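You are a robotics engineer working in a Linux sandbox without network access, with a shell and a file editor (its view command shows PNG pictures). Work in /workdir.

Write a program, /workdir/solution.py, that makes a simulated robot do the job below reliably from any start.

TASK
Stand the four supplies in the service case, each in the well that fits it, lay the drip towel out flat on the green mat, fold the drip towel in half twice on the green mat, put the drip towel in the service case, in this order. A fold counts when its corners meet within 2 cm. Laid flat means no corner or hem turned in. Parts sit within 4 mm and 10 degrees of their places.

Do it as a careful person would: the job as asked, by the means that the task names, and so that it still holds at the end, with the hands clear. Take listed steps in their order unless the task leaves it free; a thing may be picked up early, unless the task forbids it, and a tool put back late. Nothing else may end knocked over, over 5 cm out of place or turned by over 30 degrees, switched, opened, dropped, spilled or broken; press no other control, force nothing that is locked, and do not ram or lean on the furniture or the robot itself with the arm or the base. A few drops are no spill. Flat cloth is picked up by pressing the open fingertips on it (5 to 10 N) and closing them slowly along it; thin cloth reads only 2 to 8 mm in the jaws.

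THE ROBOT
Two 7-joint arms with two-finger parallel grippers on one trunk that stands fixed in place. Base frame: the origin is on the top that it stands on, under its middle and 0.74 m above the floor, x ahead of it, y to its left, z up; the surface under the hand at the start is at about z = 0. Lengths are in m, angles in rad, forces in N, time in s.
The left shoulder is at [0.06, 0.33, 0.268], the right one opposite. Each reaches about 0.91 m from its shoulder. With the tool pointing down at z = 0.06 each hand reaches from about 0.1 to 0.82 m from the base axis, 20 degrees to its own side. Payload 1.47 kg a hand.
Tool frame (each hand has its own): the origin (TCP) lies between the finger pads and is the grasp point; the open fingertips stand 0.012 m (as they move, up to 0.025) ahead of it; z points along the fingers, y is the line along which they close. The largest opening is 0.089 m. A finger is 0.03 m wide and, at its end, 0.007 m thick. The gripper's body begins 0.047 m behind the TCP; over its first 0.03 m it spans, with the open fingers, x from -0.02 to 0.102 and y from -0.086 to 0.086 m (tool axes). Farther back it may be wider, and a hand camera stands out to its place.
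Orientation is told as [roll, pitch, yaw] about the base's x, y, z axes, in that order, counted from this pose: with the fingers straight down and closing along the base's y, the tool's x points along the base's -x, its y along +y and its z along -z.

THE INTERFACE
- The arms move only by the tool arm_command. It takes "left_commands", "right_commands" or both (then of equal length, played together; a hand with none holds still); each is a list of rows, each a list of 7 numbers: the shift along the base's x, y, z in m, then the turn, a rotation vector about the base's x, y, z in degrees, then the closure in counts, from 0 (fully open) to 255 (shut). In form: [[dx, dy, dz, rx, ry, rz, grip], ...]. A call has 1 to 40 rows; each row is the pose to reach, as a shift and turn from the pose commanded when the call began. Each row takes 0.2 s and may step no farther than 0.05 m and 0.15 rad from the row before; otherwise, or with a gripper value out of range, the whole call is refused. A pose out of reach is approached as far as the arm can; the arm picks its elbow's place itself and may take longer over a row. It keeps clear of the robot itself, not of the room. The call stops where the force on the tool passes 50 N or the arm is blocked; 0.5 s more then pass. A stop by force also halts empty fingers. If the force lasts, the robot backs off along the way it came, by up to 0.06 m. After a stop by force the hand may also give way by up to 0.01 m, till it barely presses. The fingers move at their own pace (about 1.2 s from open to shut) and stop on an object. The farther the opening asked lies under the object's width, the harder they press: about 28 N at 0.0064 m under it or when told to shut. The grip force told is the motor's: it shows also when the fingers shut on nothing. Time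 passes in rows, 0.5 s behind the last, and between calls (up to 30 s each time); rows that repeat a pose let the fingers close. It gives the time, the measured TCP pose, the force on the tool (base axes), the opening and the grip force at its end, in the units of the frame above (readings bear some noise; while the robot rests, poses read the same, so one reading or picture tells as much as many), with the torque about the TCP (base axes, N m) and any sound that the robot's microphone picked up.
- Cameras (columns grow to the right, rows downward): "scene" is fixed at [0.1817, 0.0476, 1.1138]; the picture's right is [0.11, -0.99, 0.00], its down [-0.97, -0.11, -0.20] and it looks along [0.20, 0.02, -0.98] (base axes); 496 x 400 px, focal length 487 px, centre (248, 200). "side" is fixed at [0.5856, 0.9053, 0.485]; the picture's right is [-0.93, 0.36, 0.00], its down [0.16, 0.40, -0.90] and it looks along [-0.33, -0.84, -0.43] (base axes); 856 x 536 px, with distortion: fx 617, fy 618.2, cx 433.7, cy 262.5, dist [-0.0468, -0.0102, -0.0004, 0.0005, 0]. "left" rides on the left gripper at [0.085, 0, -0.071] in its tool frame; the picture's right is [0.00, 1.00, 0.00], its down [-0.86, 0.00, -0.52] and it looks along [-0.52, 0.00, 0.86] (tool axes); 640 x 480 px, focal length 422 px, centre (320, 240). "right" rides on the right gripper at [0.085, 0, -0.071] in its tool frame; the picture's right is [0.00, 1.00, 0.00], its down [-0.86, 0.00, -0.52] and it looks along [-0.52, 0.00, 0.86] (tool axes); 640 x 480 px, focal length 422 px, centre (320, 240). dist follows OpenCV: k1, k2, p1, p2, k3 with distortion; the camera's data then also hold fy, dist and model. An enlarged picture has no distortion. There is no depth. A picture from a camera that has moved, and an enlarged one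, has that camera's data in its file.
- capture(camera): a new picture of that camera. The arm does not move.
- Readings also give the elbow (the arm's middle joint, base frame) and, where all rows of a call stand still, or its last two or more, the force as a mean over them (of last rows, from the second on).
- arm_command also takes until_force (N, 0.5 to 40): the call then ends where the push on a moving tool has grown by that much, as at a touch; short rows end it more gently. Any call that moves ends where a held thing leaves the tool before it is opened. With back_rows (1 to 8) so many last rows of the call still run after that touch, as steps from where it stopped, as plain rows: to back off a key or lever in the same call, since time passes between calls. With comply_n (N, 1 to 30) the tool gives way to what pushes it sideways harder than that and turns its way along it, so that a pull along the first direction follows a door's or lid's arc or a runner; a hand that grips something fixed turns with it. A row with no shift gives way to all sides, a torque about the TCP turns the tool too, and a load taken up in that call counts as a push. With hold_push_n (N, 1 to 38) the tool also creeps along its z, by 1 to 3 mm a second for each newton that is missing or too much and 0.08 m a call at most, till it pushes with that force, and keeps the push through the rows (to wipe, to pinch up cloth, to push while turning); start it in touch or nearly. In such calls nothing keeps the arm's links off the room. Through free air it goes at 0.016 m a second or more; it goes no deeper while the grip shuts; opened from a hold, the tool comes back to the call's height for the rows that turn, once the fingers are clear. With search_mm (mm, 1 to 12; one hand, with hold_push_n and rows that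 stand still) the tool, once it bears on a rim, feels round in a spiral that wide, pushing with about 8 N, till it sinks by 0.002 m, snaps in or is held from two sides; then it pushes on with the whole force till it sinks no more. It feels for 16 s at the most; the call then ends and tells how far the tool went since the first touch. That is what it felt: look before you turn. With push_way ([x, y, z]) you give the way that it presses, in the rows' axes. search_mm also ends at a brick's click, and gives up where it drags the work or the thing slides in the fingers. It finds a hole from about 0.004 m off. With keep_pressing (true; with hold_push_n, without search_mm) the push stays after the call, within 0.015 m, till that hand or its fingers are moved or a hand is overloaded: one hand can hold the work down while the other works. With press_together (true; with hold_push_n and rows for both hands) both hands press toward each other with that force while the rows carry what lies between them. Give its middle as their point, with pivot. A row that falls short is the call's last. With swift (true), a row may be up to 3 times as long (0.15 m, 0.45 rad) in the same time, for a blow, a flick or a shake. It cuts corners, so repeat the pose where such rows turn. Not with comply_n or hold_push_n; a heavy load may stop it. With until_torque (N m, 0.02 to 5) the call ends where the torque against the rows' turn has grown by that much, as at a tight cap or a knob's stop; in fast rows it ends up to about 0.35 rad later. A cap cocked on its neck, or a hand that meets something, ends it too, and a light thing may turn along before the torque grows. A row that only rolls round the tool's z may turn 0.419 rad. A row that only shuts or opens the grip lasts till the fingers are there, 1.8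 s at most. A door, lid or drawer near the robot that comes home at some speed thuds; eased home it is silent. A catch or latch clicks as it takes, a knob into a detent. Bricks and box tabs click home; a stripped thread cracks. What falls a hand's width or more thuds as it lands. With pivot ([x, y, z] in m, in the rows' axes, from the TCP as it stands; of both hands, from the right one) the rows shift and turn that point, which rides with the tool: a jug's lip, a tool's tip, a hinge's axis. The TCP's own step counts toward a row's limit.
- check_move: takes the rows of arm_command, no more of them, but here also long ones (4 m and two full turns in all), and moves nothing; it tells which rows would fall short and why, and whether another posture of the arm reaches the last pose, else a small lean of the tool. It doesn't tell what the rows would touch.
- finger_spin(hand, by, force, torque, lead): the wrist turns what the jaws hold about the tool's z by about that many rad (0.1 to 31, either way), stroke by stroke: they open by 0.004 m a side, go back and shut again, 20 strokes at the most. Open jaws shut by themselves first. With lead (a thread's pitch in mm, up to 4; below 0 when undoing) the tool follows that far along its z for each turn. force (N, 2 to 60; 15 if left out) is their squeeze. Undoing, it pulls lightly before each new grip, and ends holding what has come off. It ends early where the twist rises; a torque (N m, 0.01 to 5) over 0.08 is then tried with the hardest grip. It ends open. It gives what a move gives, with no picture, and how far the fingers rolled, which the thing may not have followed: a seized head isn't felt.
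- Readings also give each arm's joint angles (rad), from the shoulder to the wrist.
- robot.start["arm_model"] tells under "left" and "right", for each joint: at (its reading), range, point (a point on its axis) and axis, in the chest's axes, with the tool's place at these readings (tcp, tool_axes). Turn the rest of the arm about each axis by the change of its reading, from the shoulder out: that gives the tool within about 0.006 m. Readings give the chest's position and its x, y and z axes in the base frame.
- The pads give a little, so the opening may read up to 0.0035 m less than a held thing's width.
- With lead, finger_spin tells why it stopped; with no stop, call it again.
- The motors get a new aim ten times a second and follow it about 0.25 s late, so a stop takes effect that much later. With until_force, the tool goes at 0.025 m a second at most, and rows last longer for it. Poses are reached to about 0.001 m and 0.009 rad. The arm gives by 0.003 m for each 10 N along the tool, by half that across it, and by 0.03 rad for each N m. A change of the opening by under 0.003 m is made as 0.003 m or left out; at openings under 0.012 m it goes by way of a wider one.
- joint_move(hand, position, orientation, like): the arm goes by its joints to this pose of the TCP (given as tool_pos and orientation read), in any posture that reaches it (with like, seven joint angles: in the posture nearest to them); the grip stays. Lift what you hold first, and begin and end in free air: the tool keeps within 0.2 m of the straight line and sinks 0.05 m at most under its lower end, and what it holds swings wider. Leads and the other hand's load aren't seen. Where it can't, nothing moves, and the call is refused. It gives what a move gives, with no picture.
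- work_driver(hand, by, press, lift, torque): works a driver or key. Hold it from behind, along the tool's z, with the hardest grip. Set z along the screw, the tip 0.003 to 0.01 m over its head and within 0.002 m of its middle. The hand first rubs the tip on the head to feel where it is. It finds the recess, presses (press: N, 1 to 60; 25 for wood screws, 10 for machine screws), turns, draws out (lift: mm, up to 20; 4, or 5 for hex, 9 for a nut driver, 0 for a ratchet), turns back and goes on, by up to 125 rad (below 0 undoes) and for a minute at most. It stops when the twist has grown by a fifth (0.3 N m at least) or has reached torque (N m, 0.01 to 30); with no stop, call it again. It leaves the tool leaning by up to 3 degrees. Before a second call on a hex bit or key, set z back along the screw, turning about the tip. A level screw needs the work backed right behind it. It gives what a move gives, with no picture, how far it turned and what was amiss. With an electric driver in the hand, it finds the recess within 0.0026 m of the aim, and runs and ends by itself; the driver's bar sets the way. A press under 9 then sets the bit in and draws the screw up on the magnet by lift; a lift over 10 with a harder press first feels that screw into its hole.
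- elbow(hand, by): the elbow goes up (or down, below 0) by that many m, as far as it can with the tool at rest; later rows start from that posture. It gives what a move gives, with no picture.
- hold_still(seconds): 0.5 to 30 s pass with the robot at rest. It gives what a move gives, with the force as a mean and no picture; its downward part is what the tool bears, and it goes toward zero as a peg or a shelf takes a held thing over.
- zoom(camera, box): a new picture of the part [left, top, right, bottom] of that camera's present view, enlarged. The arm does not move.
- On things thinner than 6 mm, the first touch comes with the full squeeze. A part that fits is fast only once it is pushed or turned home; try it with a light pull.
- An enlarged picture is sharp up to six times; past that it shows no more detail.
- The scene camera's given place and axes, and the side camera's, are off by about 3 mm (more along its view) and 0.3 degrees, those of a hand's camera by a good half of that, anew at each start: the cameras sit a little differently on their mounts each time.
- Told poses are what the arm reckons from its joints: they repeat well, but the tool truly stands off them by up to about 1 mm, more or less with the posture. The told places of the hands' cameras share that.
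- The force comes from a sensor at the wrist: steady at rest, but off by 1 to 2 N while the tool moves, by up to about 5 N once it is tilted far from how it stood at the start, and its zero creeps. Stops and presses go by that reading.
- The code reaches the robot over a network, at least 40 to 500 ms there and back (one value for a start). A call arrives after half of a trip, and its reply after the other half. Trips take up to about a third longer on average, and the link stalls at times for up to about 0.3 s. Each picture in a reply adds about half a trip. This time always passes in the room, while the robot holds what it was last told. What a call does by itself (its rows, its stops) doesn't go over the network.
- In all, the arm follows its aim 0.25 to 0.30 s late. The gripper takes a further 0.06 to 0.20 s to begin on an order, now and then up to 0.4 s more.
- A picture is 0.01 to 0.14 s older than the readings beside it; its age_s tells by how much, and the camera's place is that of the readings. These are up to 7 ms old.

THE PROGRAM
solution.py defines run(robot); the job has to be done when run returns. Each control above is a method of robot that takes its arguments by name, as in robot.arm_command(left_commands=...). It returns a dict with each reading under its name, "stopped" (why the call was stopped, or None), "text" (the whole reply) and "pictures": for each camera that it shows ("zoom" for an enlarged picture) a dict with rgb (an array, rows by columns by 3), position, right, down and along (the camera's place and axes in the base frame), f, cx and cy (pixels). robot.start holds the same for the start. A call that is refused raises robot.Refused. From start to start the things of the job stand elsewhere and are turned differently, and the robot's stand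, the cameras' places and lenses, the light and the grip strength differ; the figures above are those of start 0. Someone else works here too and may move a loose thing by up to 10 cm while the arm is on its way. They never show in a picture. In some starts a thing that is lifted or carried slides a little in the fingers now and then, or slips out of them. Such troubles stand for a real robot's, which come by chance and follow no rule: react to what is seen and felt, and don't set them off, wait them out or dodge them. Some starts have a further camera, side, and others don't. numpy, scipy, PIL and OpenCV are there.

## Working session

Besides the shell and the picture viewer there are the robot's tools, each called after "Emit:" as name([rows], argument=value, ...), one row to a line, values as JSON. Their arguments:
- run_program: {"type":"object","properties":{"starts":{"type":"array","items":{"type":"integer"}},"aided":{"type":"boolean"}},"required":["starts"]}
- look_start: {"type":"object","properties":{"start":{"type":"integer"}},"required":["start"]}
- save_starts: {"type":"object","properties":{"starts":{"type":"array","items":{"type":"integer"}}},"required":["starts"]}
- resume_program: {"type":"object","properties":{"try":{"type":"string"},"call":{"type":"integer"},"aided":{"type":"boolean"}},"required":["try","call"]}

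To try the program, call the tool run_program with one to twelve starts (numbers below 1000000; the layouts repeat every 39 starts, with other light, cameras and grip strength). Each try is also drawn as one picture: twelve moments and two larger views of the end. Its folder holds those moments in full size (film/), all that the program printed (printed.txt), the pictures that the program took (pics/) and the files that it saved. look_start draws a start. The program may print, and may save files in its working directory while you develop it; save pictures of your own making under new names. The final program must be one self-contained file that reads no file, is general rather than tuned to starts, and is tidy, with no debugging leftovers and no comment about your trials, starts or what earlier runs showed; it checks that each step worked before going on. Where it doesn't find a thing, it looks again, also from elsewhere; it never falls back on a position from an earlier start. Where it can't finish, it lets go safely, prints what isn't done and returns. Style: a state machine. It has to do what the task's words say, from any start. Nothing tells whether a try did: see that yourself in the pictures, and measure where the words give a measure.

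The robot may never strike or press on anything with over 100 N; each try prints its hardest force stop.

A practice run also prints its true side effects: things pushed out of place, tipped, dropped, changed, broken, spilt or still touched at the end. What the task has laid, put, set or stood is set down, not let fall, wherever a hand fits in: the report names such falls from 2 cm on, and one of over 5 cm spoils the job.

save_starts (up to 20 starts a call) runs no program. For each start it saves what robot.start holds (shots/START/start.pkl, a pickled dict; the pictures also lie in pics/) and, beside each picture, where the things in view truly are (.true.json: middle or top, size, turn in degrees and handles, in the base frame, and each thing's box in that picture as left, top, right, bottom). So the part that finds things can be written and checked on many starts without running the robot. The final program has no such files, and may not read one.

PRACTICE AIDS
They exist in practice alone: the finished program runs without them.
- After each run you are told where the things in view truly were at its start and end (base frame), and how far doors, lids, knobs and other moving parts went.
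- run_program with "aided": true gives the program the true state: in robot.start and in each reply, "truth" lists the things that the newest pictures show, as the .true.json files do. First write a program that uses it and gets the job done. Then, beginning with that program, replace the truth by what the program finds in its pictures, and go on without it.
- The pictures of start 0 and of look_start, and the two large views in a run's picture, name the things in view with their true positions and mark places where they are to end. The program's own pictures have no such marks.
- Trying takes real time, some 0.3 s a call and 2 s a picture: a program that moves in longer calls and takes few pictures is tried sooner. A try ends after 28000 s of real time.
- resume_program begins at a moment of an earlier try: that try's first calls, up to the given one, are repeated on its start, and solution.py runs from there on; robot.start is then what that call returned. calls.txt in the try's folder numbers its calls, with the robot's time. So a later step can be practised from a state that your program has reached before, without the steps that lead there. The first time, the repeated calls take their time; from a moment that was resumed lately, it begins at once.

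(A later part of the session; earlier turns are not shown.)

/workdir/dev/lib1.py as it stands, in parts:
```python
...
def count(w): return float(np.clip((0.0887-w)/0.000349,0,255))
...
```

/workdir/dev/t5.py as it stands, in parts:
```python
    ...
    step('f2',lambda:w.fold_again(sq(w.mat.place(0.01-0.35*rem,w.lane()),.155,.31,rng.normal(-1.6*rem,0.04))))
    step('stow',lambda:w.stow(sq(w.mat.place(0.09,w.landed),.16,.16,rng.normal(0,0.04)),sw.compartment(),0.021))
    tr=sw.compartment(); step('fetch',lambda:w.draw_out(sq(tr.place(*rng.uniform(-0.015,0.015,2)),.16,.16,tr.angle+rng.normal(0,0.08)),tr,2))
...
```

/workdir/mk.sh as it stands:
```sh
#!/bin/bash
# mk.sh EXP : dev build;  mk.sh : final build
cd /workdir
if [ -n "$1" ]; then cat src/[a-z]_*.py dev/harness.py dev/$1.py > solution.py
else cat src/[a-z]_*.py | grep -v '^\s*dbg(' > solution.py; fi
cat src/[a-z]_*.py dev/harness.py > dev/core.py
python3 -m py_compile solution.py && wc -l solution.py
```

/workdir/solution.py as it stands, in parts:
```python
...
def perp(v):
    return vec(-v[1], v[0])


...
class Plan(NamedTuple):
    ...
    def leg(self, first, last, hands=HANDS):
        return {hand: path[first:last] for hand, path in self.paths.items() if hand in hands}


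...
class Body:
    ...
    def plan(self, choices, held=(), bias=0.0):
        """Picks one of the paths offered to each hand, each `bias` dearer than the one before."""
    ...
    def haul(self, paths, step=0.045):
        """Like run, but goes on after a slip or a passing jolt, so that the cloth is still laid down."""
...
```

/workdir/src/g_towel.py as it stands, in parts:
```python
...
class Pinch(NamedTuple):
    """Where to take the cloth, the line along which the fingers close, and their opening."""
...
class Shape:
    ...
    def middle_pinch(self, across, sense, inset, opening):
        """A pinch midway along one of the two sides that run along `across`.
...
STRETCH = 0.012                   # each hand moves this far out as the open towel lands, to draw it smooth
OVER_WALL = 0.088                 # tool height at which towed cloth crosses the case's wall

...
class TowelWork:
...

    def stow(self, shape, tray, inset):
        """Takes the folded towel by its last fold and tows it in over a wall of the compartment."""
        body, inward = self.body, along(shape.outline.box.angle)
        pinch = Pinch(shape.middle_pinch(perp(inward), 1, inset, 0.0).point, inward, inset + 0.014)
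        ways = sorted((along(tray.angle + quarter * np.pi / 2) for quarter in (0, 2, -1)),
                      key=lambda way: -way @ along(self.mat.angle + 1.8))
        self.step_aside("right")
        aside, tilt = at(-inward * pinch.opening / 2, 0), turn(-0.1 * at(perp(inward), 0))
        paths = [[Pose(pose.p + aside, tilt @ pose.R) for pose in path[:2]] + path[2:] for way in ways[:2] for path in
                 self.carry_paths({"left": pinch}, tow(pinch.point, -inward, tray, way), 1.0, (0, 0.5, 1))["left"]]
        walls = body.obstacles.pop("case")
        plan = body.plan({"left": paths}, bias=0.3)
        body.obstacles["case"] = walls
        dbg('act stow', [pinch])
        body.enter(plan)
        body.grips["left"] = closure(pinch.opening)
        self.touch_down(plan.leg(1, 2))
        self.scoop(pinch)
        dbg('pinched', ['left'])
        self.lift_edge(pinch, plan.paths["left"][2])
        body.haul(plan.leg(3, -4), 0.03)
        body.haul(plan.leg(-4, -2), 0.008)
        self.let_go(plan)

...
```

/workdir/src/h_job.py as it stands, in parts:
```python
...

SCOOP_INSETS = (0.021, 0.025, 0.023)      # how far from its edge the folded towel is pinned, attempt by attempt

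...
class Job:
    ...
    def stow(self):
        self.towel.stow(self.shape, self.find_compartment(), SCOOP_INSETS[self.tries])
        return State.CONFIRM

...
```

```bash
cd /workdir && for s in 136595 550178 726606 849913; do echo == $s; grep -E "^(towel 0\.9|towel 1|area 0\.9|fills|spread plan)" runs/046_start$s/log.txt | awk '/^towel/{printf "\n%s %s %s %s %s %s | ",$2,$5,$6,$7,$8,$9;t=1;next} /^area/{printf "%s | ",$0;next} /^fills/{if(t)printf "%s | ",substr($0,7,55);t=0;next} {printf "%s %s %s ",$3,$4,$5}' | cut -c1-200; echo; done; grep -B2 -A6 "^towel 0.2" runs/046_start784973/log.txt | grep -E "^(towel|area|fills)" | tail -7 | cut -c1-150
```

```text
== 136595
3.45 Ff -39 
0.91 z [1, 2, 1, 1] | area 0.909 [0.316 0.315] off 0.053 | 0.44 Tf 29 
0.96 z [11, 1, 1, 16] | area 0.968 [0.319 0.316] off -0.003 | [0.006 0.003] [0.006 0.001 0.005 0.008] 0.0241159241370 | 0.53 Tf -96 
0.97 z [1, 1, 1, 1] | area 0.986 [0.315 0.317] off -0.027 | [0.002 0.004] [0.005 0.007 0.009 0.008] 0.0069700620568 | 1.2 Tf 64 2.03 Tf -53 
0.97 z [1, 1, 8, 1] | area 0.973 [0.322 0.315] off -0.019 | [0.009 0.002] [0.015 0.006 0.043 0.003] 0.0303606117782 | 1.16 Tf -9 
0.97 z [1, 1, 8, 1] | area 0.974 [0.322 0.314] off -0.019 | [0.009 0.001] [0.015 0.006 0.042 0.002] 0.0291800181549 | 1.66 Tn -11 
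0.96 z [1, 1, 8, 1] | area 0.964 [0.316 0.317] off -0.013 | 0.52 Tf 2 
0.99 z [1, 2, 1, 25] | area 0.993 [0.316 0.316] off -0.022 | [0.003 0.003] [0.005 0.006 0.007 0.017] 0.0119497731711 | 1.05 Tf -95 
0.96 z [1, 4, 1, 1] | area 0.969 [0.315 0.317] off -0.012 | [0.002 0.004] [0.005 0.045 0.011 0.005] 0.0315459582762 | 0.38 Tf -10 
0.97 z [1, 1, 1, 18] | area 0.967 [0.314 0.319] off -0.021 | [0.001 0.006] [0.024 0.005 0.015 0.005] 0.0190139756699 | 0.86 Tf 80 
0.99 z [1, 1, 2, 1] | area 0.994 [0.317 0.317] off 0.001 | [0.004 0.004] [0.008 0.005 0.017 0.005] 0.0139335834007 | 

== 550178
1.18 Tf -98 0.21 Tf 94 
0.99 z [3, 1, 1, 1] | [0.007 0.005] [0.007 0.004 0.011 0.004] 0.0083910747929 | 1.69 Tn 75 1.08 Tf 29 
0.96 z [1, 10, 14, 13] | area 0.981 [0.315 0.322] off 0.020 | 0.31 Tf -95 
0.95 z [4, 1, 1, 6] | area 0.967 [0.313 0.32 ] off 0.012 | 0.14 Tf 9 
0.97 z [1, 21, 7, 5] | area 0.987 [0.317 0.325] off -0.012 | [0.004 0.012] [0.008 0.003 0.003 0.008] 0.0128999889647 | 

== 726606
4.45 Ff 26 0.99 Tf -78 0.54 Tf 94 
0.98 z [1, 5, 15, 7] | area 0.989 [0.314 0.316] off 0.024 | 0.6 Tf -14 
0.99 z [1, 9, 1, 1] | area 0.991 [0.316 0.316] off -0.008 | [0.003 0.003] [0.007 0.005 0.006 0.004] 0.0072255509544 | 2.49 Tf 60 2.45 Tf -96 

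== 849913
1.85 Ff -12 0.11 Tf -61 
0.9 z [4, 1, 7, 5] | area 0.907 [0.288 0.322] off -0.013 | 0.72 Tf 4 
0.97 z [10, 11, 1, 1] | area 0.987 [0.316 0.318] off 0.035 | 0.17 Tf 16 
0.99 z [1, 1, 7, 12] | [0.006 0.008] [0.009 0.003 0.005 0.007] 0.0066370231884 | 0.75 Tf 72 3.18 Tf -68 

fills [0.01  0.019] [0.022 0.026 0.014 0.006] 0.02139439789941998
towel 0.28 top 0.017 z [10, 1, 3, 12] d [7, 10, 3, 11, 10, 9] [[483, 245], [482, 238], [492, 240], [491, 237]]
area 0.263 [0.166 0.169] off -0.025
fills [ 0.007 -0.147] [0.007 0.015 0.01  0.005] 0.011483226983272421
fills [0.006 0.009] [0.007 0.015 0.01  0.005] 0.011483226983272421
towel 0.26 top 0.029 z [7, 3, 1, 8] d [60, 54, 3, 8, 6, 53] [[382, -72], [379, -12], [382, -66], [385, -65]]
area 0.248 [0.17  0.165] off -0.020
```

```bash
cd /workdir && python3 - <<'EOF'
def sub(f,a,b):
    s=open(f).read(); assert s.count(a)==1,(f,a,s.count(a)); open(f,'w').write(s.replace(a,b))
G,H='src/g_towel.py','src/h_job.py'
sub(G,'''    def stow(self, shape, tray, inset):''','''    def stow(self, shape, tray, depth):''')
sub(G,'''        pinch = Pinch(shape.middle_pinch(perp(inward), 1, inset, 0.0).point, inward, inset + 0.014)
''','''        fold, hems = (shape.middle_pinch(perp(inward), sense, 0.0, 0.0).point for sense in (1, -1))
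        inset = np.clip((hems - fold) @ inward - depth, *SCOOP_INSET)
        pinch = Pinch(fold + inset * inward, inward, inset + 0.014)
''')
sub(G,'''OVER_WALL = 0.088 ''','''SCOOP_INSET = (0.021, 0.025)      # pinned nearer its fold, the folded towel slides; farther in, it bunches
OVER_WALL = 0.088 ''')
sub(H,'''SCOOP_INSETS = (0.021, 0.025, 0.023)      # how far from its edge the folded towel is pinned, attempt by attempt''',
'''SCOOP_DEPTHS = (0.1395, 0.136, 0.138)     # how far from its hems the folded towel is pinned, attempt by attempt''')
sub(H,'SCOOP_INSETS[self.tries]','SCOOP_DEPTHS[self.tries]')
sub(G,'''        body.haul(plan.leg(3, -4), 0.03)
        body.haul(plan.leg(-4, -2), 0.008)
''','''        body.haul(plan.leg(3, -4), 0.03)
        body.haul(plan.leg(-4, -2), 0.008)        # slowly, while the loose hems slide off the wall
''')
EOF
./mk.sh; cd dev; sed -i 's/sw.compartment(),0.021)/sw.compartment(),0.1395)/' t5.py; python3 t5.py f1,f2,stow 9 25; cd ..; diff dev/final_045.py solution.py; python3 -m pyflakes solution.py 2>&1 | head; awk 'length>125' solution.py | wc -l; grep -c "dbg" solution.py
```

```text
2058 solution.py
9 f1 1.6/1s | f2 5.6/12s lean 0.75 hd 180 y0.03 | stow 1.8/2s lean 0.10 hd 91 y0.44
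25 f1 1.4/1s | f2 7.0/11s lean 0.75 hd 180 y0.00 | stow 1.9/2s lean 0.35 hd 79 y0.33
807a808,811
>     def corner_gaps(self):
>         """How far the rim falls short of each corner of its box."""
>         return np.linalg.norm(self.points[:, None] - self.box.corners(), axis=2).min(0)
> 
810,811c814
<         excess = self.box.size - size
<         gaps = np.linalg.norm(self.points[:, None] - self.box.corners(), axis=2).min(0)
---
>         excess, gaps = self.box.size - size, self.corner_gaps()
1382a1386
> CURL_COST = 0.8                   # a curled corner tucks under if it leads face down, and stays if laid as before
1440a1445,1450
>     def curled_corners(self, facing):
>         """The trailing corners of the all but open towel that fall short, as they curl up."""
>         outline, corners = self.outline, self.outline.box.corners()
>         trailing = (corners - outline.centre) @ along(facing) > 0
>         return corners[trailing & (outline.corner_gaps() > 0.014) & (outline.area > 0.9 * TOWEL ** 2)]
> 
1443c1453
<         count, found, chosen = len(self.points), [], []
---
>         count, curled, found, chosen = len(self.points), self.curled_corners(facing), [], []
1453a1464
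>             leading = np.sum((curled - self.points[i]) @ inward < TOWEL / 2)
1457c1468,1469
<                     found.append((cost + 0.15 * swing ** 2 - FLIP_GAIN * flips, i, j, swing, flips, bow < 0.02))
---
>                     extra = CURL_COST * leading - FLIP_GAIN if flips else CURL_COST * len(curled) * max(0, np.cos(swing))
>                     found.append((cost + 0.15 * swing ** 2 + extra, i, j, swing, flips, bow < 0.02))
1494a1507
> SCOOP_INSET = (0.021, 0.025)      # pinned nearer its fold, the folded towel slides; farther in, it bunches
1726c1739
<     def draw_out(self, shape, tray):
---
>     def draw_out(self, shape, tray, skip):
1733c1746,1747
<         for pinch, hand in itertools.product(shape.single_pinches(insets), HANDS[::-1]):
---
>         pinches = shape.single_pinches(insets)
>         for pinch, hand in itertools.product(pinches[skip:] + pinches[:skip], HANDS[::-1]):
1747c1761
<     def spread(self, shape, worst):
---
>     def spread(self, shape, worst, skip):
1750c1764
<         for hold in itertools.islice(shape.holds(self.mat.angle), 10):
---
>         for hold in itertools.islice(shape.holds(self.mat.angle), skip, skip + 12):
1818c1832
<     def stow(self, shape, tray, inset):
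---
>     def stow(self, shape, tray, depth):
1821c1835,1837
<         pinch = Pinch(shape.middle_pinch(perp(inward), 1, inset, 0.0).point, inward, inset + 0.014)
---
>         fold, hems = (shape.middle_pinch(perp(inward), sense, 0.0, 0.0).point for sense in (1, -1))
>         inset = np.clip((hems - fold) @ inward - depth, *SCOOP_INSET)
>         pinch = Pinch(fold + inset * inward, inward, inset + 0.014)
1835,1839c1851,1853
<         if self.holds_all_layers("left"):
<             body.haul(plan.leg(2, 3), 0.025)
<         if not self.holds_all_layers("left"):
<             raise Setback("the fingers did not catch all layers cleanly")
<         body.haul(plan.leg(3, -2), 0.03)
---
>         self.lift_edge(pinch, plan.paths["left"][2])
>         body.haul(plan.leg(3, -4), 0.03)
>         body.haul(plan.leg(-4, -2), 0.008)        # slowly, while the loose hems slide off the wall
1848a1863,1874
>     def lift_edge(self, pinch, goal):
>         """Lifts the scooped edge by stages; if layers slip out, lays it back where it was."""
>         body, low = self.body, self.body.pose("left").raised(0.004)
>         for pose in (low.raised(0.005), low.raised(0.017), goal):
>             body.haul({"left": [pose]}, 0.025)
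>             if not self.holds_all_layers("left"):
>                 body.move({"left": [low]}, 0.01)
>                 openings = (0.0, 0.014, 0.022)
>                 body.command({"left": pinning(low, -pinch.way, openings)}, [closure(opening) for opening in openings])
>                 body.move({"left": [body.pose("left").at_height(HOVER)]}, 0.02)
>                 raise Setback("the fingers did not catch all layers cleanly")
> 
1863c1889
< SCOOP_INSETS = (0.021, 0.025, 0.023)      # how far from its edge the folded towel is pinned, attempt by attempt
---
> SCOOP_DEPTHS = (0.1395, 0.136, 0.138)     # how far from its hems the folded towel is pinned, attempt by attempt
1892a1919
>         self.misses = 0           # attempts at flattening that came to nothing, in a row
1899,1904c1926,1931
<                 State.INSPECT: (self.inspect, State.INSPECT, 90),
<                 State.FLATTEN: (self.flatten, State.INSPECT, 48),
<                 State.FOLD_ONCE: (self.fold_once, State.INSPECT, 12),
<                 State.FOLD_AGAIN: (self.fold_again, State.INSPECT, 10),
<                 State.STOW: (self.stow, State.INSPECT, 14),
<                 State.CONFIRM: (self.confirm, State.INSPECT, 12)}
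---
>                 State.INSPECT: (self.inspect, State.INSPECT, 130),
>                 State.FLATTEN: (self.flatten, State.INSPECT, 80),
>                 State.FOLD_ONCE: (self.fold_once, State.INSPECT, 20),
>                 State.FOLD_AGAIN: (self.fold_again, State.INSPECT, 18),
>                 State.STOW: (self.stow, State.INSPECT, 24),
>                 State.CONFIRM: (self.confirm, State.INSPECT, 20)}
1994c2021,2024
<         """Spreads the towel by a hem if one shows well enough; otherwise draws it out to bring one up."""
---
>         """Spreads the towel by a hem if one shows well enough; otherwise draws it out to bring one up.
> 
>         After a miss the best places to take it are passed over.
>         """
1995a2026
>         skip, self.misses = self.misses % 4 * 2, self.misses + 1
1999,2000c2030,2031
<         elif self.visits[State.FLATTEN] > 1 and self.towel.spread(self.shape, worst):
<             self.draws = 0
---
>         elif self.visits[State.FLATTEN] > 1 and self.towel.spread(self.shape, worst, skip):
>             self.draws = self.misses = 0
2003c2034,2035
<         self.towel.draw_out(self.shape, tray)
---
>         self.towel.draw_out(self.shape, tray, skip)
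>         self.misses = 0
2015,2016c2047
<         inset = SCOOP_INSETS[(self.visits[State.STOW] - 1) % len(SCOOP_INSETS)]
<         self.towel.stow(self.shape, self.find_compartment(), inset)
---
>         self.towel.stow(self.shape, self.find_compartment(), SCOOP_DEPTHS[self.tries])
python3.13: No module named pyflakes
0
0
```

```bash
cd /workdir && cp solution.py dev/final_047.py; for s in 797034 886591 115487 668634 516522 306943 487980 238301 839465 60599 358082 677912; do echo -n "$s:$((s%39)):$(ls -d runs/*_start$s shots/$s 2>/dev/null | wc -l) "; done
```

```text
797034:30:0 886591:4:0 115487:8:0 668634:18:0 516522:6:0 306943:13:0 487980:12:0 238301:11:0 839465:29:0 60599:32:0 358082:23:0 677912:14:0 
```

Emit:
run_program(starts=[797034,886591,115487,668634,516522,306943,487980,238301,839465,60599,358082,677912])

```text
start 797034: the program ran to its end; ended at 2837 s after 1212 calls; force stops 1, the hardest at 50 N; side effects: none; picture: runs/047_start797034/film.png
truly, at the start (base frame, m): service case middle [0.39, 0.356, 0.015], turned 177.0 degrees; inhibitor bottle middle [0.577, 0.363, 0.04], turned 90.0 degrees; dye dropper middle [0.577, 0.415, 0.036], turned 90.0 degrees; test strip tub middle [0.576, 0.25, 0.032], turned 90.0 degrees; power bridge middle [0.576, 0.307, 0.024], turned 140.0 degrees; drip towel middle [0.397, -0.322, 0.018], its own corners [[0.465, -0.345, 0.001], [0.418, -0.247, 0.001], [0.349, -0.234, 0.001], [0.291, -0.44, 0.001]], 28% lying open; green mat top [0.37, 0.015, 0.0], turned -90.0 degrees; service case top [0.389, 0.331, 0.004], turned 177.0 degrees; brown supply tray middle [0.576, 0.335, 0.005], turned 90.0 degrees; fan nut middle [0.404, 0.52, 0.012], turned -90.0 degrees; fan nut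 middle [0.362, 0.52, 0.012], turned -90.0 degrees; fan nut middle [0.446, 0.52, 0.012], turned -90.0 degrees; fan hub middle [0.298, 0.52, 0.014], turned 90.0 degrees; fan nut middle [0.488, 0.52, 0.012], turned -90.0 degrees
truly, at the end (base frame, m): service case middle [0.39, 0.356, 0.015], turned 177.0 degrees; inhibitor bottle middle [0.468, 0.452, 0.04], turned 86.0 degrees; dye dropper middle [0.426, 0.455, 0.036], turned 86.0 degrees; test strip tub middle [0.385, 0.457, 0.032], turned 87.0 degrees; power bridge middle [0.331, 0.46, 0.024], turned 177.0 degrees; drip towel middle [0.39, 0.339, 0.009], its own corners [[0.314, 0.269, 0.015], [0.318, 0.264, 0.009], [0.313, 0.265, 0.008], [0.314, 0.271, 0.006]], 26% lying open; green mat top [0.37, 0.015, 0.0], turned -90.0 degrees; service case top [0.389, 0.331, 0.004], turned 177.0 degrees; fan nut middle [0.404, 0.52, 0.012], turned -90.0 degrees; fan nut middle [0.362, 0.52, 0.012], turned -90.0 degrees; fan nut middle [0.446, 0.52, 0.012], turned -90.0 degrees; fan nut middle [0.488, 0.52, 0.012], turned -90.0 degrees; fan hub middle [0.298, 0.52, 0.014], turned 90.0 degrees; brown supply tray middle [0.576, 0.335, 0.005], turned 90.0 degrees; drain valve middle [0.31, -0.69, 0.024], turned -90.0 degrees; radiator fan middle [0.345, 0.635, 0.013], turned 94.0 degrees
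Setback in FLATTEN: the towel is not in the fingers.
Setback in FOLD_AGAIN: the towel is not in the fingers.
Setback in FLATTEN: the left hand did not arrive.
Setback in FLATTEN: the towel is not in the fingers.
Done: the supplies stand in their wells and the folded towel lies in the case.

start 886591: the program ran to its end; ended at 638 s after 276 calls; force stops 0; side effects: none; picture: runs/047_start886591/film.png
truly, at the start (base frame, m): service case middle [0.332, 0.338, 0.015], turned -152.0 degrees; inhibitor bottle middle [0.541, 0.366, 0.04], turned 95.0 degrees; dye dropper middle [0.536, 0.418, 0.036], turned 95.0 degrees; test strip tub middle [0.55, 0.253, 0.032], turned 95.0 degrees; power bridge middle [0.546, 0.31, 0.024], turned 145.0 degrees; drip towel middle [0.405, -0.298, 0.02], its own corners [[0.458, -0.345, 0.001], [0.438, -0.245, 0.001], [0.395, -0.196, 0.001], [0.272, -0.372, 0.001]], 27% lying open; green mat top [0.37, 0.015, 0.0], turned -90.0 degrees; service case top [0.343, 0.316, 0.004], turned -152.0 degrees; brown supply tray middle [0.543, 0.338, 0.005], turned 95.0 degrees; fan nut middle [0.404, 0.52, 0.012], turned -90.0 degrees; fan nut middle [0.362, 0.52, 0.012], turned -90.0 degrees; fan nut middle [0.446, 0.52, 0.012], turned -90.0 degrees; fan hub middle [0.298, 0.52, 0.014], turned 90.0 degrees; fan nut middle [0.488, 0.52, 0.012], turned -90.0 degrees
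truly, at the end (base frame, m): service case middle [0.333, 0.341, 0.015], turned -153.0 degrees; inhibitor bottle middle [0.352, 0.465, 0.04], turned 92.0 degrees; dye dropper middle [0.313, 0.444, 0.036], turned 129.0 degrees; test strip tub middle [0.278, 0.426, 0.032], turned 117.0 degrees; power bridge middle [0.231, 0.402, 0.024], turned -153.0 degrees; drip towel middle [0.339, 0.323, 0.008], its own corners [[0.303, 0.229, 0.007], [0.308, 0.224, 0.01], [0.306, 0.22, 0.012], [0.306, 0.224, 0.013]], 26% lying open; green mat top [0.37, 0.015, 0.0], turned -90.0 degrees; service case top [0.344, 0.319, 0.004], turned -153.0 degrees; fan nut middle [0.362, 0.52, 0.012], turned -90.0 degrees; fan nut middle [0.404, 0.52, 0.012], turned -90.0 degrees; fan hub middle [0.298, 0.52, 0.014], turned 90.0 degrees; fan nut middle [0.446, 0.52, 0.012], turned -90.0 degrees; brown supply tray middle [0.543, 0.338, 0.005], turned 95.0 degrees; fan nut middle [0.488, 0.52, 0.012], turned -90.0 degrees; drain valve middle [0.31, -0.69, 0.024], turned -90.0 degrees; radiator fan middle [0.345, 0.635, 0.013], turned 94.0 degrees
Done: the supplies stand in their wells and the folded towel lies in the case.

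start 115487: the program ran to its end; ended at 1421 s after 603 calls; force stops 1, the hardest at 50 N; side effects: none; picture: runs/047_start115487/film.png
truly, at the start (base frame, m): service case middle [0.355, 0.34, 0.015], turned 90.0 degrees; inhibitor bottle middle [0.569, 0.374, 0.04], turned 92.0 degrees; dye dropper middle [0.567, 0.426, 0.036], turned 92.0 degrees; test strip tub middle [0.573, 0.261, 0.032], turned 92.0 degrees; power bridge middle [0.571, 0.318, 0.024], turned 142.0 degrees; drip towel middle [0.407, -0.294, 0.02], its own corners [[0.46, -0.341, 0.001], [0.435, -0.236, 0.001], [0.395, -0.198, 0.001], [0.277, -0.39, 0.002]], 30% lying open; green mat top [0.37, 0.015, 0.0], turned -90.0 degrees; service case top [0.331, 0.34, 0.004], turned 90.0 degrees; brown supply tray middle [0.57, 0.346, 0.005], turned 92.0 degrees; fan nut middle [0.446, 0.52, 0.012], turned -90.0 degrees; fan nut middle [0.404, 0.52, 0.012], turned -90.0 degrees; fan nut middle [0.488, 0.52, 0.012], turned -90.0 degrees; fan nut middle [0.362, 0.52, 0.012], turned -90.0 degrees; fan hub middle [0.298, 0.52, 0.014], turned 90.0 degrees; radiator fan middle [0.345, 0.635, 0.013], turned 94.0 degrees; finger guard middle [0.51, 0.645, 0.008], turned 95.0 degrees
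truly, at the end (base frame, m): service case middle [0.355, 0.34, 0.015], turned 90.0 degrees; inhibitor bottle middle [0.456, 0.268, 0.04], turned 92.0 degrees; dye dropper middle [0.456, 0.31, 0.036], turned 92.0 degrees; test strip tub middle [0.457, 0.35, 0.032], turned 90.0 degrees; power bridge middle [0.456, 0.404, 0.024], turned 90.0 degrees; drip towel middle [0.327, 0.342, 0.008], its own corners [[0.394, 0.261, 0.005], [0.395, 0.261, 0.007], [0.397, 0.263, 0.014], [0.399, 0.267, 0.005]], 26% lying open; green mat top [0.37, 0.015, 0.0], turned -90.0 degrees; service case top [0.331, 0.34, 0.004], turned 90.0 degrees; fan nut middle [0.362, 0.52, 0.012], turned -90.0 degrees; fan nut middle [0.404, 0.52, 0.012], turned -90.0 degrees; fan hub middle [0.298, 0.52, 0.014], turned 90.0 degrees; fan nut middle [0.446, 0.52, 0.012], turned -90.0 degrees; fan nut middle [0.488, 0.52, 0.012], turned -90.0 degrees; brown supply tray middle [0.57, 0.346, 0.005], turned 92.0 degrees; drain valve middle [0.31, -0.69, 0.024], turned -90.0 degrees; radiator fan middle [0.345, 0.635, 0.013], turned 94.0 degrees
Setback in FOLD_AGAIN: the towel is not in the fingers.
Setback in FLATTEN: the towel is not in the fingers.
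Done: the supplies stand in their wells and the folded towel lies in the case.

start 668634: the program ran to its end; ended at 596 s after 282 calls; force stops 0; side effects: none; picture: runs/047_start668634/film.png
truly, at the start (base frame, m): service case middle [0.288, 0.231, 0.015], turned 117.0 degrees; inhibitor bottle middle [0.56, 0.272, 0.04], turned 88.0 degrees; dye dropper middle [0.562, 0.324, 0.036], turned 88.0 degrees; test strip tub middle [0.556, 0.159, 0.032], turned 88.0 degrees; power bridge middle [0.558, 0.216, 0.024], turned 138.0 degrees; drip towel middle [0.455, -0.405, 0.019], its own corners [[0.506, -0.454, 0.001], [0.489, -0.332, 0.001], [0.44, -0.297, 0.001], [0.327, -0.502, 0.002]], 30% lying open; green mat top [0.37, -0.085, 0.0], turned -90.0 degrees; service case top [0.266, 0.22, 0.004], turned 117.0 degrees; brown supply tray middle [0.559, 0.244, 0.005], turned 88.0 degrees; fan nut middle [0.446, 0.42, 0.012], turned -90.0 degrees; fan nut middle [0.404, 0.42, 0.012], turned -90.0 degrees; fan nut middle [0.488, 0.42, 0.012], turned -90.0 degrees; fan nut middle [0.362, 0.42, 0.012], turned -90.0 degrees; fan hub middle [0.298, 0.42, 0.014], turned 90.0 degrees
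truly, at the end (base frame, m): service case middle [0.288, 0.231, 0.015], turned 117.0 degrees; inhibitor bottle middle [0.411, 0.211, 0.04], turned 85.0 degrees; dye dropper middle [0.392, 0.25, 0.036], turned 85.0 degrees; test strip tub middle [0.372, 0.286, 0.032], turned 117.0 degrees; power bridge middle [0.349, 0.333, 0.024], turned 117.0 degrees; drip towel middle [0.267, 0.218, 0.008], its own corners [[0.365, 0.178, 0.007], [0.365, 0.179, 0.008], [0.366, 0.189, 0.005], [0.366, 0.18, 0.005]], 26% lying open; green mat top [0.37, -0.085, 0.0], turned -90.0 degrees; service case top [0.266, 0.22, 0.004], turned 117.0 degrees; fan hub middle [0.298, 0.42, 0.014], turned 90.0 degrees; fan nut middle [0.362, 0.42, 0.012], turned -90.0 degrees; fan nut middle [0.404, 0.42, 0.012], turned -90.0 degrees; fan nut middle [0.446, 0.42, 0.012], turned -90.0 degrees; fan nut middle [0.488, 0.42, 0.012], turned -90.0 degrees; brown supply tray middle [0.559, 0.244, 0.005], turned 88.0 degrees; radiator fan middle [0.345, 0.535, 0.013], turned 94.0 degrees; drain valve middle [0.31, -0.79, 0.024], turned -90.0 degrees
Done: the supplies stand in their wells and the folded towel lies in the case.

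start 516522: the program ran to its end; ended at 3059 s after 1392 calls; force stops 0; side effects: drip towel on the floor; picture: runs/047_start516522/film.png
truly, at the start (base frame, m): service case middle [0.331, 0.337, 0.015], turned 78.0 degrees; inhibitor bottle middle [0.548, 0.366, 0.04], turned 80.0 degrees; dye dropper middle [0.557, 0.417, 0.036], turned 80.0 degrees; test strip tub middle [0.529, 0.254, 0.032], turned 80.0 degrees; power bridge middle [0.539, 0.31, 0.024], turned 130.0 degrees; drip towel middle [0.398, -0.267, 0.02], its own corners [[0.468, -0.282, 0.001], [0.403, -0.196, 0.001], [0.37, -0.17, 0.001], [0.31, -0.383, 0.004]], 28% lying open; green mat top [0.37, 0.015, 0.0], turned -90.0 degrees; service case top [0.307, 0.342, 0.004], turned 78.0 degrees; brown supply tray middle [0.543, 0.338, 0.005], turned 80.0 degrees; fan nut middle [0.362, 0.52, 0.012], turned -90.0 degrees; fan nut middle [0.404, 0.52, 0.012], turned -90.0 degrees; fan hub middle [0.298, 0.52, 0.014], turned 90.0 degrees; fan nut middle [0.446, 0.52, 0.012], turned -90.0 degrees; fan nut middle [0.488, 0.52, 0.012], turned -90.0 degrees
truly, at the end (base frame, m): service case middle [0.331, 0.337, 0.015], turned 78.0 degrees; inhibitor bottle middle [0.415, 0.245, 0.04], turned 68.0 degrees; dye dropper middle [0.424, 0.286, 0.036], turned 68.0 degrees; test strip tub middle [0.433, 0.327, 0.032], turned 78.0 degrees; power bridge middle [0.443, 0.379, 0.024], turned 78.0 degrees; drip towel middle [0.658, 0.111, -0.731], its own corners [[0.773, 0.266, -0.739], [0.768, 0.099, -0.725], [0.534, -0.053, -0.739], [0.658, 0.159, -0.693]], 46% lying open; green mat top [0.37, 0.015, 0.0], turned -90.0 degrees; service case top [0.307, 0.342, 0.004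], turned 78.0 degrees; fan nut middle [0.404, 0.52, 0.012], turned -90.0 degrees; fan nut middle [0.446, 0.52, 0.012], turned -90.0 degrees; fan nut middle [0.362, 0.52, 0.012], turned -90.0 degrees; fan nut middle [0.488, 0.52, 0.012], turned -90.0 degrees; fan hub middle [0.298, 0.52, 0.014], turned 90.0 degrees; radiator fan middle [0.345, 0.635, 0.013], turned 94.0 degrees; finger guard middle [0.51, 0.645, 0.008], turned 95.0 degrees; brown supply tray middle [0.543, 0.338, 0.005], turned 80.0 degrees
el is not in view.
Setback in INSPECT: the towel is not in view.
Setback in FLATTEN: neither hand reaches the towel.
Setback in INSPECT: the towel is not in view.
Setback in INSPECT: the towel is not in view.
Setback in FLATTEN: neither hand reaches the towel.
Setback in INSPECT: the towel is not in view.
Setback in INSPECT: the towel is not in view.
Setback in FLATTEN: neither hand reaches the towel.
Setback in INSPECT: the towel is not in view.
Setback in INSPECT: the towel is not in view.
Setback in FLATTEN: neither hand reaches the towel.
Setback in INSPECT: the towel is not in view.
Setback in INSPECT: the towel is not in view.
Setback in FLATTEN: neither hand reaches the towel.
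Setback in INSPECT: the towel is not in view.
Setback in INSPECT: the towel is not in view.
Setback in FLATTEN: neither hand reaches the towel.
Setback in INSPECT: the towel is not in view.
Setback in INSPECT: the towel is not in view.
Setback in FLATTEN: neither hand reaches the towel.
Setback in INSPECT: the towel is not in view.
Setback in INSPECT: the towel is not in view.
Setback in FLATTEN: neither hand reaches the towel.
Setback in INSPECT: the towel is not in view.
Setback in INSPECT: the towel is not in view.
Setback in FLATTEN: neither hand reaches the towel.
Setback in INSPECT: the towel is not in view.
Setback in INSPECT: the towel is not in view.
Setback in FLATTEN: neither hand reaches the towel.
Setback in INSPECT: the towel is not in view.
Setback in INSPECT: the towel is not in view.
Setback in FLATTEN: neither hand reaches the towel.
Setback in INSPECT: the towel is not in view.
Setback in INSPECT: the towel is not in view.
Setback in FLATTEN: neither hand reaches the towel.
Setback in INSPECT: the towel is not in view.
Setback in INSPECT: the towel is not in view.
Setback in FLATTEN: neither hand reaches the towel.
Setback in INSPECT: the towel is not in view.
Setback in INSPECT: the towel is not in view.
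Setback in FLATTEN: neither hand reaches the towel.
Setback in INSPECT: the towel is not in view.
Setback in INSPECT: the towel is not in view.
Setback in FLATTEN: neither hand reaches the towel.
Setback in INSPECT: the towel is not in view.
Setback in INSPECT: the towel is not in view.
Setback in FLATTEN: neither hand reaches the towel.
Setback in INSPECT: the towel is not in view.
Setback in INSPECT: the towel is not in view.
Setback in FLATTEN: neither hand reaches the towel.
Not done: lay the towel flat; fold it once; fold it again; put it in the case.

start 306943: the program ran to its end; ended at 534 s after 240 calls; force stops 0; side effects: none; picture: runs/047_start306943/film.png
truly, at the start (base frame, m): service case middle [0.306, 0.233, 0.015], turned -42.0 degrees; inhibitor bottle middle [0.517, 0.286, 0.04], turned 92.0 degrees; dye dropper middle [0.515, 0.338, 0.036], turned 92.0 degrees; test strip tub middle [0.522, 0.173, 0.032], turned 92.0 degrees; power bridge middle [0.52, 0.23, 0.024], turned 142.0 degrees; drip towel middle [0.485, -0.406, 0.02], its own corners [[0.554, -0.45, 0.001], [0.522, -0.35, 0.001], [0.476, -0.311, 0.001], [0.343, -0.461, 0.001]], 24% lying open; green mat top [0.37, -0.085, 0.0], turned -90.0 degrees; service case top [0.322, 0.251, 0.004], turned -42.0 degrees; brown supply tray middle [0.518, 0.258, 0.005], turned 92.0 degrees; fan nut middle [0.362, 0.42, 0.012], turned -90.0 degrees; fan nut middle [0.404, 0.42, 0.012], turned -90.0 degrees; fan nut middle [0.446, 0.42, 0.012], turned -90.0 degrees; fan hub middle [0.298, 0.42, 0.014], turned 90.0 degrees; fan nut middle [0.488, 0.42, 0.012], turned -90.0 degrees
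truly, at the end (base frame, m): service case middle [0.307, 0.233, 0.015], turned -42.0 degrees; inhibitor bottle middle [0.186, 0.207, 0.04], turned 80.0 degrees; dye dropper middle [0.217, 0.178, 0.036], turned 110.0 degrees; test strip tub middle [0.249, 0.151, 0.032], turned 48.0 degrees; power bridge middle [0.288, 0.115, 0.024], turned 138.0 degrees; drip towel middle [0.323, 0.251, 0.008], its own corners [[0.43, 0.247, 0.007], [0.426, 0.247, 0.009], [0.428, 0.256, 0.005], [0.429, 0.25, 0.006]], 27% lying open; green mat top [0.37, -0.085, 0.0], turned -90.0 degrees; service case top [0.323, 0.252, 0.004], turned -42.0 degrees; fan nut middle [0.362, 0.42, 0.012], turned -90.0 degrees; fan hub middle [0.298, 0.42, 0.014], turned 90.0 degrees; fan nut middle [0.404, 0.42, 0.012], turned -90.0 degrees; fan nut middle [0.446, 0.42, 0.012], turned -90.0 degrees; brown supply tray middle [0.518, 0.258, 0.005], turned 92.0 degrees; fan nut middle [0.488, 0.42, 0.012], turned -90.0 degrees; radiator fan middle [0.345, 0.535, 0.013], turned 94.0 degrees; finger guard middle [0.51, 0.545, 0.008], turned 95.0 degrees
Done: the supplies stand in their wells and the folded towel lies in the case.

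start 487980: the program ran to its end; ended at 590 s after 273 calls; force stops 0; side effects: none; picture: runs/047_start487980/film.png
truly, at the start (base frame, m): service case middle [0.316, 0.322, 0.015], turned 94.0 degrees; inhibitor bottle middle [0.523, 0.352, 0.04], turned 95.0 degrees; dye dropper middle [0.518, 0.403, 0.036], turned 95.0 degrees; test strip tub middle [0.533, 0.239, 0.032], turned 95.0 degrees; power bridge middle [0.528, 0.296, 0.024], turned 145.0 degrees; drip towel middle [0.379, -0.267, 0.02], its own corners [[0.441, -0.294, 0.001], [0.419, -0.184, 0.001], [0.349, -0.159, 0.001], [0.288, -0.383, 0.002]], 30% lying open; green mat top [0.37, 0.015, 0.0], turned -90.0 degrees; service case top [0.292, 0.32, 0.004], turned 94.0 degrees; brown supply tray middle [0.525, 0.324, 0.005], turned 95.0 degrees; fan nut middle [0.362, 0.52, 0.012], turned -90.0 degrees; fan nut middle [0.404, 0.52, 0.012], turned -90.0 degrees; fan hub middle [0.298, 0.52, 0.014], turned 90.0 degrees; fan nut middle [0.446, 0.52, 0.012], turned -90.0 degrees; fan nut middle [0.488, 0.52, 0.012], turned -90.0 degrees
truly, at the end (base frame, m): service case middle [0.314, 0.322, 0.015], turned 94.0 degrees; inhibitor bottle middle [0.421, 0.256, 0.04], turned 100.0 degrees; dye dropper middle [0.417, 0.3, 0.036], turned 99.0 degrees; test strip tub middle [0.414, 0.34, 0.032], turned 94.0 degrees; power bridge middle [0.41, 0.394, 0.024], turned 95.0 degrees; drip towel middle [0.29, 0.317, 0.008], its own corners [[0.221, 0.24, 0.005], [0.232, 0.232, 0.007], [0.224, 0.23, 0.008], [0.223, 0.237, 0.013]], 27% lying open; green mat top [0.37, 0.015, 0.0], turned -90.0 degrees; service case top [0.29, 0.32, 0.004], turned 94.0 degrees; fan hub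 middle [0.298, 0.52, 0.014], turned 90.0 degrees; fan nut middle [0.362, 0.52, 0.012], turned -90.0 degrees; fan nut middle [0.404, 0.52, 0.012], turned -90.0 degrees; fan nut middle [0.446, 0.52, 0.012], turned -90.0 degrees; brown supply tray middle [0.525, 0.324, 0.005], turned 95.0 degrees; fan nut middle [0.488, 0.52, 0.012], turned -90.0 degrees; radiator fan middle [0.345, 0.635, 0.013], turned 94.0 degrees; orange bent tube middle [0.184, -0.724, 0.051], turned 90.0 degrees
Done: the supplies stand in their wells and the folded towel lies in the case.

start 238301: the program ran to its end; ended at 2052 s after 772 calls; force stops 0; side effects: none; picture: runs/047_start238301/film.png
truly, at the start (base frame, m): service case middle [0.355, 0.34, 0.015], turned 90.0 degrees; inhibitor bottle middle [0.547, 0.387, 0.04], turned 85.0 degrees; dye dropper middle [0.552, 0.438, 0.036], turned 85.0 degrees; test strip tub middle [0.536, 0.274, 0.032], turned 85.0 degrees; power bridge middle [0.541, 0.331, 0.024], turned 135.0 degrees; drip towel middle [0.475, -0.309, 0.018], its own corners [[0.534, -0.347, 0.001], [0.505, -0.233, 0.001], [0.463, -0.21, 0.001], [0.361, -0.431, 0.002]], 33% lying open; green mat top [0.37, 0.015, 0.0], turned -90.0 degrees; service case top [0.331, 0.34, 0.004], turned 90.0 degrees; brown supply tray middle [0.544, 0.359, 0.005], turned 85.0 degrees; fan nut middle [0.404, 0.52, 0.012], turned -90.0 degrees; fan nut middle [0.362, 0.52, 0.012], turned -90.0 degrees; fan nut middle [0.446, 0.52, 0.012], turned -90.0 degrees; fan nut middle [0.488, 0.52, 0.012], turned -90.0 degrees; fan hub middle [0.298, 0.52, 0.014], turned 90.0 degrees
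truly, at the end (base frame, m): service case middle [0.355, 0.34, 0.015], turned 90.0 degrees; inhibitor bottle middle [0.456, 0.267, 0.04], turned 84.0 degrees; dye dropper middle [0.456, 0.31, 0.036], turned 85.0 degrees; test strip tub middle [0.456, 0.35, 0.032], turned 90.0 degrees; power bridge middle [0.456, 0.403, 0.024], turned 90.0 degrees; drip towel middle [0.327, 0.338, 0.008], its own corners [[0.255, 0.259, 0.006], [0.261, 0.265, 0.017], [0.253, 0.266, 0.021], [0.254, 0.267, 0.005]], 26% lying open; green mat top [0.37, 0.015, 0.0], turned -90.0 degrees; service case top [0.331, 0.34, 0.004], turned 90.0 degrees; fan nut middle [0.362, 0.52, 0.012], turned -90.0 degrees; fan nut middle [0.404, 0.52, 0.012], turned -90.0 degrees; fan hub middle [0.298, 0.52, 0.014], turned 90.0 degrees; fan nut middle [0.446, 0.52, 0.012], turned -90.0 degrees; fan nut middle [0.488, 0.52, 0.012], turned -90.0 degrees; brown supply tray middle [0.544, 0.359, 0.005], turned 85.0 degrees; drain valve middle [0.31, -0.69, 0.024], turned -90.0 degrees; radiator fan middle [0.345, 0.635, 0.013], turned 94.0 degrees
Setback in FLATTEN: the right arm cannot go there.
Done: the supplies stand in their wells and the folded towel lies in the case.

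start 839465: the program ran to its end; ended at 684 s after 277 calls; force stops 0; side effects: none; picture: runs/047_start839465/film.png
truly, at the start (base frame, m): service case middle [0.321, 0.397, 0.015], turned -76.0 degrees; inhibitor bottle middle [0.555, 0.446, 0.04], turned 87.0 degrees; dye dropper middle [0.558, 0.497, 0.036], turned 87.0 degrees; test strip tub middle [0.549, 0.333, 0.032], turned 87.0 degrees; power bridge middle [0.552, 0.39, 0.024], turned 137.0 degrees; drip towel middle [0.409, -0.232, 0.021], its own corners [[0.478, -0.25, 0.001], [0.421, -0.154, 0.001], [0.356, -0.141, 0.001], [0.325, -0.353, 0.003]], 29% lying open; green mat top [0.37, 0.065, 0.0], turned -90.0 degrees; service case top [0.345, 0.403, 0.004], turned -76.0 degrees; brown supply tray middle [0.554, 0.418, 0.005], turned 87.0 degrees; fan nut middle [0.362, 0.57, 0.012], turned -90.0 degrees; fan nut middle [0.404, 0.57, 0.012], turned -90.0 degrees; fan hub middle [0.298, 0.57, 0.014], turned 90.0 degrees; fan nut middle [0.446, 0.57, 0.012], turned -90.0 degrees
truly, at the end (base frame, m): service case middle [0.318, 0.392, 0.015], turned -77.0 degrees; inhibitor bottle middle [0.205, 0.441, 0.04], turned 100.0 degrees; dye dropper middle [0.214, 0.399, 0.036], turned 42.0 degrees; test strip tub middle [0.223, 0.358, 0.032], turned -165.0 degrees; power bridge middle [0.235, 0.307, 0.024], turned 104.0 degrees; drip towel middle [0.334, 0.396, 0.008], its own corners [[0.27, 0.311, 0.009], [0.274, 0.31, 0.009], [0.273, 0.309, 0.007], [0.272, 0.317, 0.005]], 26% lying open; green mat top [0.37, 0.065, 0.0], turned -90.0 degrees; service case top [0.342, 0.398, 0.004], turned -77.0 degrees; fan nut middle [0.362, 0.57, 0.012], turned -90.0 degrees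; fan hub middle [0.298, 0.57, 0.014], turned 90.0 degrees; fan nut middle [0.404, 0.57, 0.012], turned -90.0 degrees; fan nut middle [0.446, 0.57, 0.012], turned -90.0 degrees; fan nut middle [0.488, 0.57, 0.012], turned -90.0 degrees; brown supply tray middle [0.554, 0.417, 0.005], turned 87.0 degrees; radiator fan middle [0.345, 0.685, 0.013], turned 94.0 degrees; orange bent tube middle [0.184, -0.674, 0.051], turned 90.0 degrees
Setback in STAND: the power bridge did not go into its well.
Setback in STAND: the power bridge did not go into its well.
Done: the supplies stand in their wells and the folded towel lies in the case.

start 60599: the program ran to its end; ended at 1404 s after 571 calls; force stops 0; side effects: none; picture: runs/047_start60599/film.png
truly, at the start (base frame, m): service case middle [0.26, 0.128, 0.015], turned 69.0 degrees; inhibitor bottle middle [0.544, 0.197, 0.04], turned 96.0 degrees; dye dropper middle [0.539, 0.249, 0.036], turned 96.0 degrees; test strip tub middle [0.556, 0.085, 0.032], turned 96.0 degrees; power bridge middle [0.55, 0.142, 0.024], turned 146.0 degrees; drip towel middle [0.444, -0.469, 0.02], its own corners [[0.514, -0.493, 0.001], [0.482, -0.382, 0.001], [0.429, -0.389, 0.001], [0.37, -0.58, 0.002]], 26% lying open; green mat top [0.37, -0.185, 0.0], turned -90.0 degrees; service case top [0.237, 0.137, 0.004], turned 69.0 degrees; brown supply tray middle [0.547, 0.17, 0.005], turned 96.0 degrees; fan nut middle [0.404, 0.32, 0.012], turned -90.0 degrees; fan nut middle [0.362, 0.32, 0.012], turned -90.0 degrees; fan nut middle [0.446, 0.32, 0.012], turned -90.0 degrees; fan hub middle [0.298, 0.32, 0.014], turned 90.0 degrees; fan nut middle [0.488, 0.32, 0.012], turned -90.0 degrees
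truly, at the end (base frame, m): service case middle [0.26, 0.128, 0.015], turned 69.0 degrees; inhibitor bottle middle [0.327, 0.024, 0.04], turned 105.0 degrees; dye dropper middle [0.344, 0.064, 0.036], turned 105.0 degrees; test strip tub middle [0.359, 0.103, 0.032], turned 69.0 degrees; power bridge middle [0.377, 0.152, 0.024], turned 69.0 degrees; drip towel middle [0.228, 0.141, 0.008], its own corners [[0.134, 0.097, 0.008], [0.128, 0.111, 0.005], [0.129, 0.099, 0.007], [0.136, 0.093, 0.007]], 26% lying open; green mat top [0.37, -0.185, 0.0], turned -90.0 degrees; service case top [0.237, 0.137, 0.004], turned 69.0 degrees; fan hub middle [0.298, 0.32, 0.014], turned 90.0 degrees; fan nut middle [0.362, 0.32, 0.012], turned -90.0 degrees; fan nut middle [0.404, 0.32, 0.012], turned -90.0 degrees; fan nut middle [0.446, 0.32, 0.012], turned -90.0 degrees; brown supply tray middle [0.547, 0.17, 0.005], turned 96.0 degrees; fan nut middle [0.488, 0.32, 0.012], turned -90.0 degrees
Setback in FOLD_AGAIN: the towel is not in the fingers.
Setback in FLATTEN: the towel is not in the fingers.
Setback in FLATTEN: the towel is not in the fingers.
Done: the supplies stand in their wells and the folded towel lies in the case.

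start 358082: the program ran to its end; ended at 572 s after 220 calls; force stops 0; side effects: none; picture: runs/047_start358082/film.png
truly, at the start (base frame, m): service case middle [0.341, 0.363, 0.015], turned 86.0 degrees; inhibitor bottle middle [0.537, 0.377, 0.04], turned 102.0 degrees; dye dropper middle [0.526, 0.428, 0.036], turned 102.0 degrees; test strip tub middle [0.561, 0.267, 0.032], turned 102.0 degrees; power bridge middle [0.549, 0.322, 0.024], turned 152.0 degrees; drip towel middle [0.432, -0.28, 0.023], its own corners [[0.507, -0.295, 0.001], [0.471, -0.201, 0.001], [0.413, -0.193, 0.002], [0.372, -0.384, 0.002]], 26% lying open; green mat top [0.37, 0.015, 0.0], turned -90.0 degrees; service case top [0.317, 0.365, 0.004], turned 86.0 degrees; brown supply tray middle [0.543, 0.35, 0.005], turned 102.0 degrees; fan nut middle [0.404, 0.52, 0.012], turned -90.0 degrees; fan nut middle [0.362, 0.52, 0.012], turned -90.0 degrees; fan nut middle [0.446, 0.52, 0.012], turned -90.0 degrees; fan nut middle [0.488, 0.52, 0.012], turned -90.0 degrees; fan hub middle [0.298, 0.52, 0.014], turned 90.0 degrees
truly, at the end (base frame, m): service case middle [0.337, 0.362, 0.015], turned 86.0 degrees; inhibitor bottle middle [0.433, 0.282, 0.04], turned 99.0 degrees; dye dropper middle [0.435, 0.325, 0.036], turned 98.0 degrees; test strip tub middle [0.439, 0.365, 0.032], turned 86.0 degrees; power bridge middle [0.443, 0.418, 0.024], turned 86.0 degrees; drip towel middle [0.317, 0.364, 0.008], its own corners [[0.242, 0.283, 0.008], [0.247, 0.293, 0.017], [0.242, 0.29, 0.005], [0.25, 0.287, 0.006]], 26% lying open; green mat top [0.37, 0.015, 0.0], turned -90.0 degrees; service case top [0.313, 0.364, 0.004], turned 86.0 degrees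; fan nut middle [0.362, 0.52, 0.012], turned -90.0 degrees; fan hub middle [0.298, 0.52, 0.014], turned 90.0 degrees; fan nut middle [0.404, 0.52, 0.012], turned -90.0 degrees; fan nut middle [0.446, 0.52, 0.012], turned -90.0 degrees; fan nut middle [0.488, 0.52, 0.012], turned -90.0 degrees; brown supply tray middle [0.543, 0.349, 0.005], turned 102.0 degrees; radiator fan middle [0.345, 0.635, 0.013], turned 94.0 degrees; drain valve middle [0.31, -0.69, 0.024], turned -90.0 degrees
Done: the supplies stand in their wells and the folded towel lies in the case.

start 677912: the program ran to its end; ended at 899 s after 380 calls; force stops 0; side effects: none; picture: runs/047_start677912/film.png
truly, at the start (base frame, m): service case middle [0.342, 0.387, 0.015], turned -90.0 degrees; inhibitor bottle middle [0.569, 0.367, 0.04], turned 92.0 degrees; dye dropper middle [0.567, 0.419, 0.036], turned 92.0 degrees; test strip tub middle [0.574, 0.254, 0.032], turned 92.0 degrees; power bridge middle [0.571, 0.311, 0.024], turned 142.0 degrees; drip towel middle [0.426, -0.281, 0.018], its own corners [[0.495, -0.3, 0.001], [0.44, -0.202, 0.001], [0.384, -0.187, 0.001], [0.312, -0.374, 0.001]], 26% lying open; green mat top [0.37, 0.015, 0.0], turned -90.0 degrees; service case top [0.366, 0.387, 0.004], turned -90.0 degrees; brown supply tray middle [0.57, 0.339, 0.005], turned 92.0 degrees; fan nut middle [0.362, 0.52, 0.012], turned -90.0 degrees; fan nut middle [0.404, 0.52, 0.012], turned -90.0 degrees; fan hub middle [0.298, 0.52, 0.014], turned 90.0 degrees; fan nut middle [0.446, 0.52, 0.012], turned -90.0 degrees; fan nut middle [0.488, 0.52, 0.012], turned -90.0 degrees
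truly, at the end (base frame, m): service case middle [0.343, 0.387, 0.015], turned -90.0 degrees; inhibitor bottle middle [0.241, 0.459, 0.04], turned 93.0 degrees; dye dropper middle [0.242, 0.417, 0.036], turned 123.0 degrees; test strip tub middle [0.242, 0.375, 0.032], turned 90.0 degrees; power bridge middle [0.243, 0.323, 0.024], turned 91.0 degrees; drip towel middle [0.364, 0.399, 0.008], its own corners [[0.289, 0.324, 0.015], [0.284, 0.329, 0.005], [0.286, 0.327, 0.006], [0.291, 0.329, 0.008]], 25% lying open; green mat top [0.37, 0.015, 0.0], turned -90.0 degrees; service case top [0.367, 0.387, 0.004], turned -90.0 degrees; fan nut middle [0.404, 0.52, 0.012], turned -90.0 degrees; fan nut middle [0.362, 0.52, 0.012], turned -90.0 degrees; fan nut middle [0.446, 0.52, 0.012], turned -90.0 degrees; fan hub middle [0.298, 0.52, 0.014], turned 90.0 degrees; fan nut middle [0.488, 0.52, 0.012], turned -90.0 degrees; brown supply tray middle [0.57, 0.339, 0.005], turned 92.0 degrees; radiator fan middle [0.345, 0.635, 0.013], turned 94.0 degrees; finger guard middle [0.51, 0.645, 0.008], turned 95.0 degrees
Done: the supplies stand in their wells and the folded towel lies in the case.
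```

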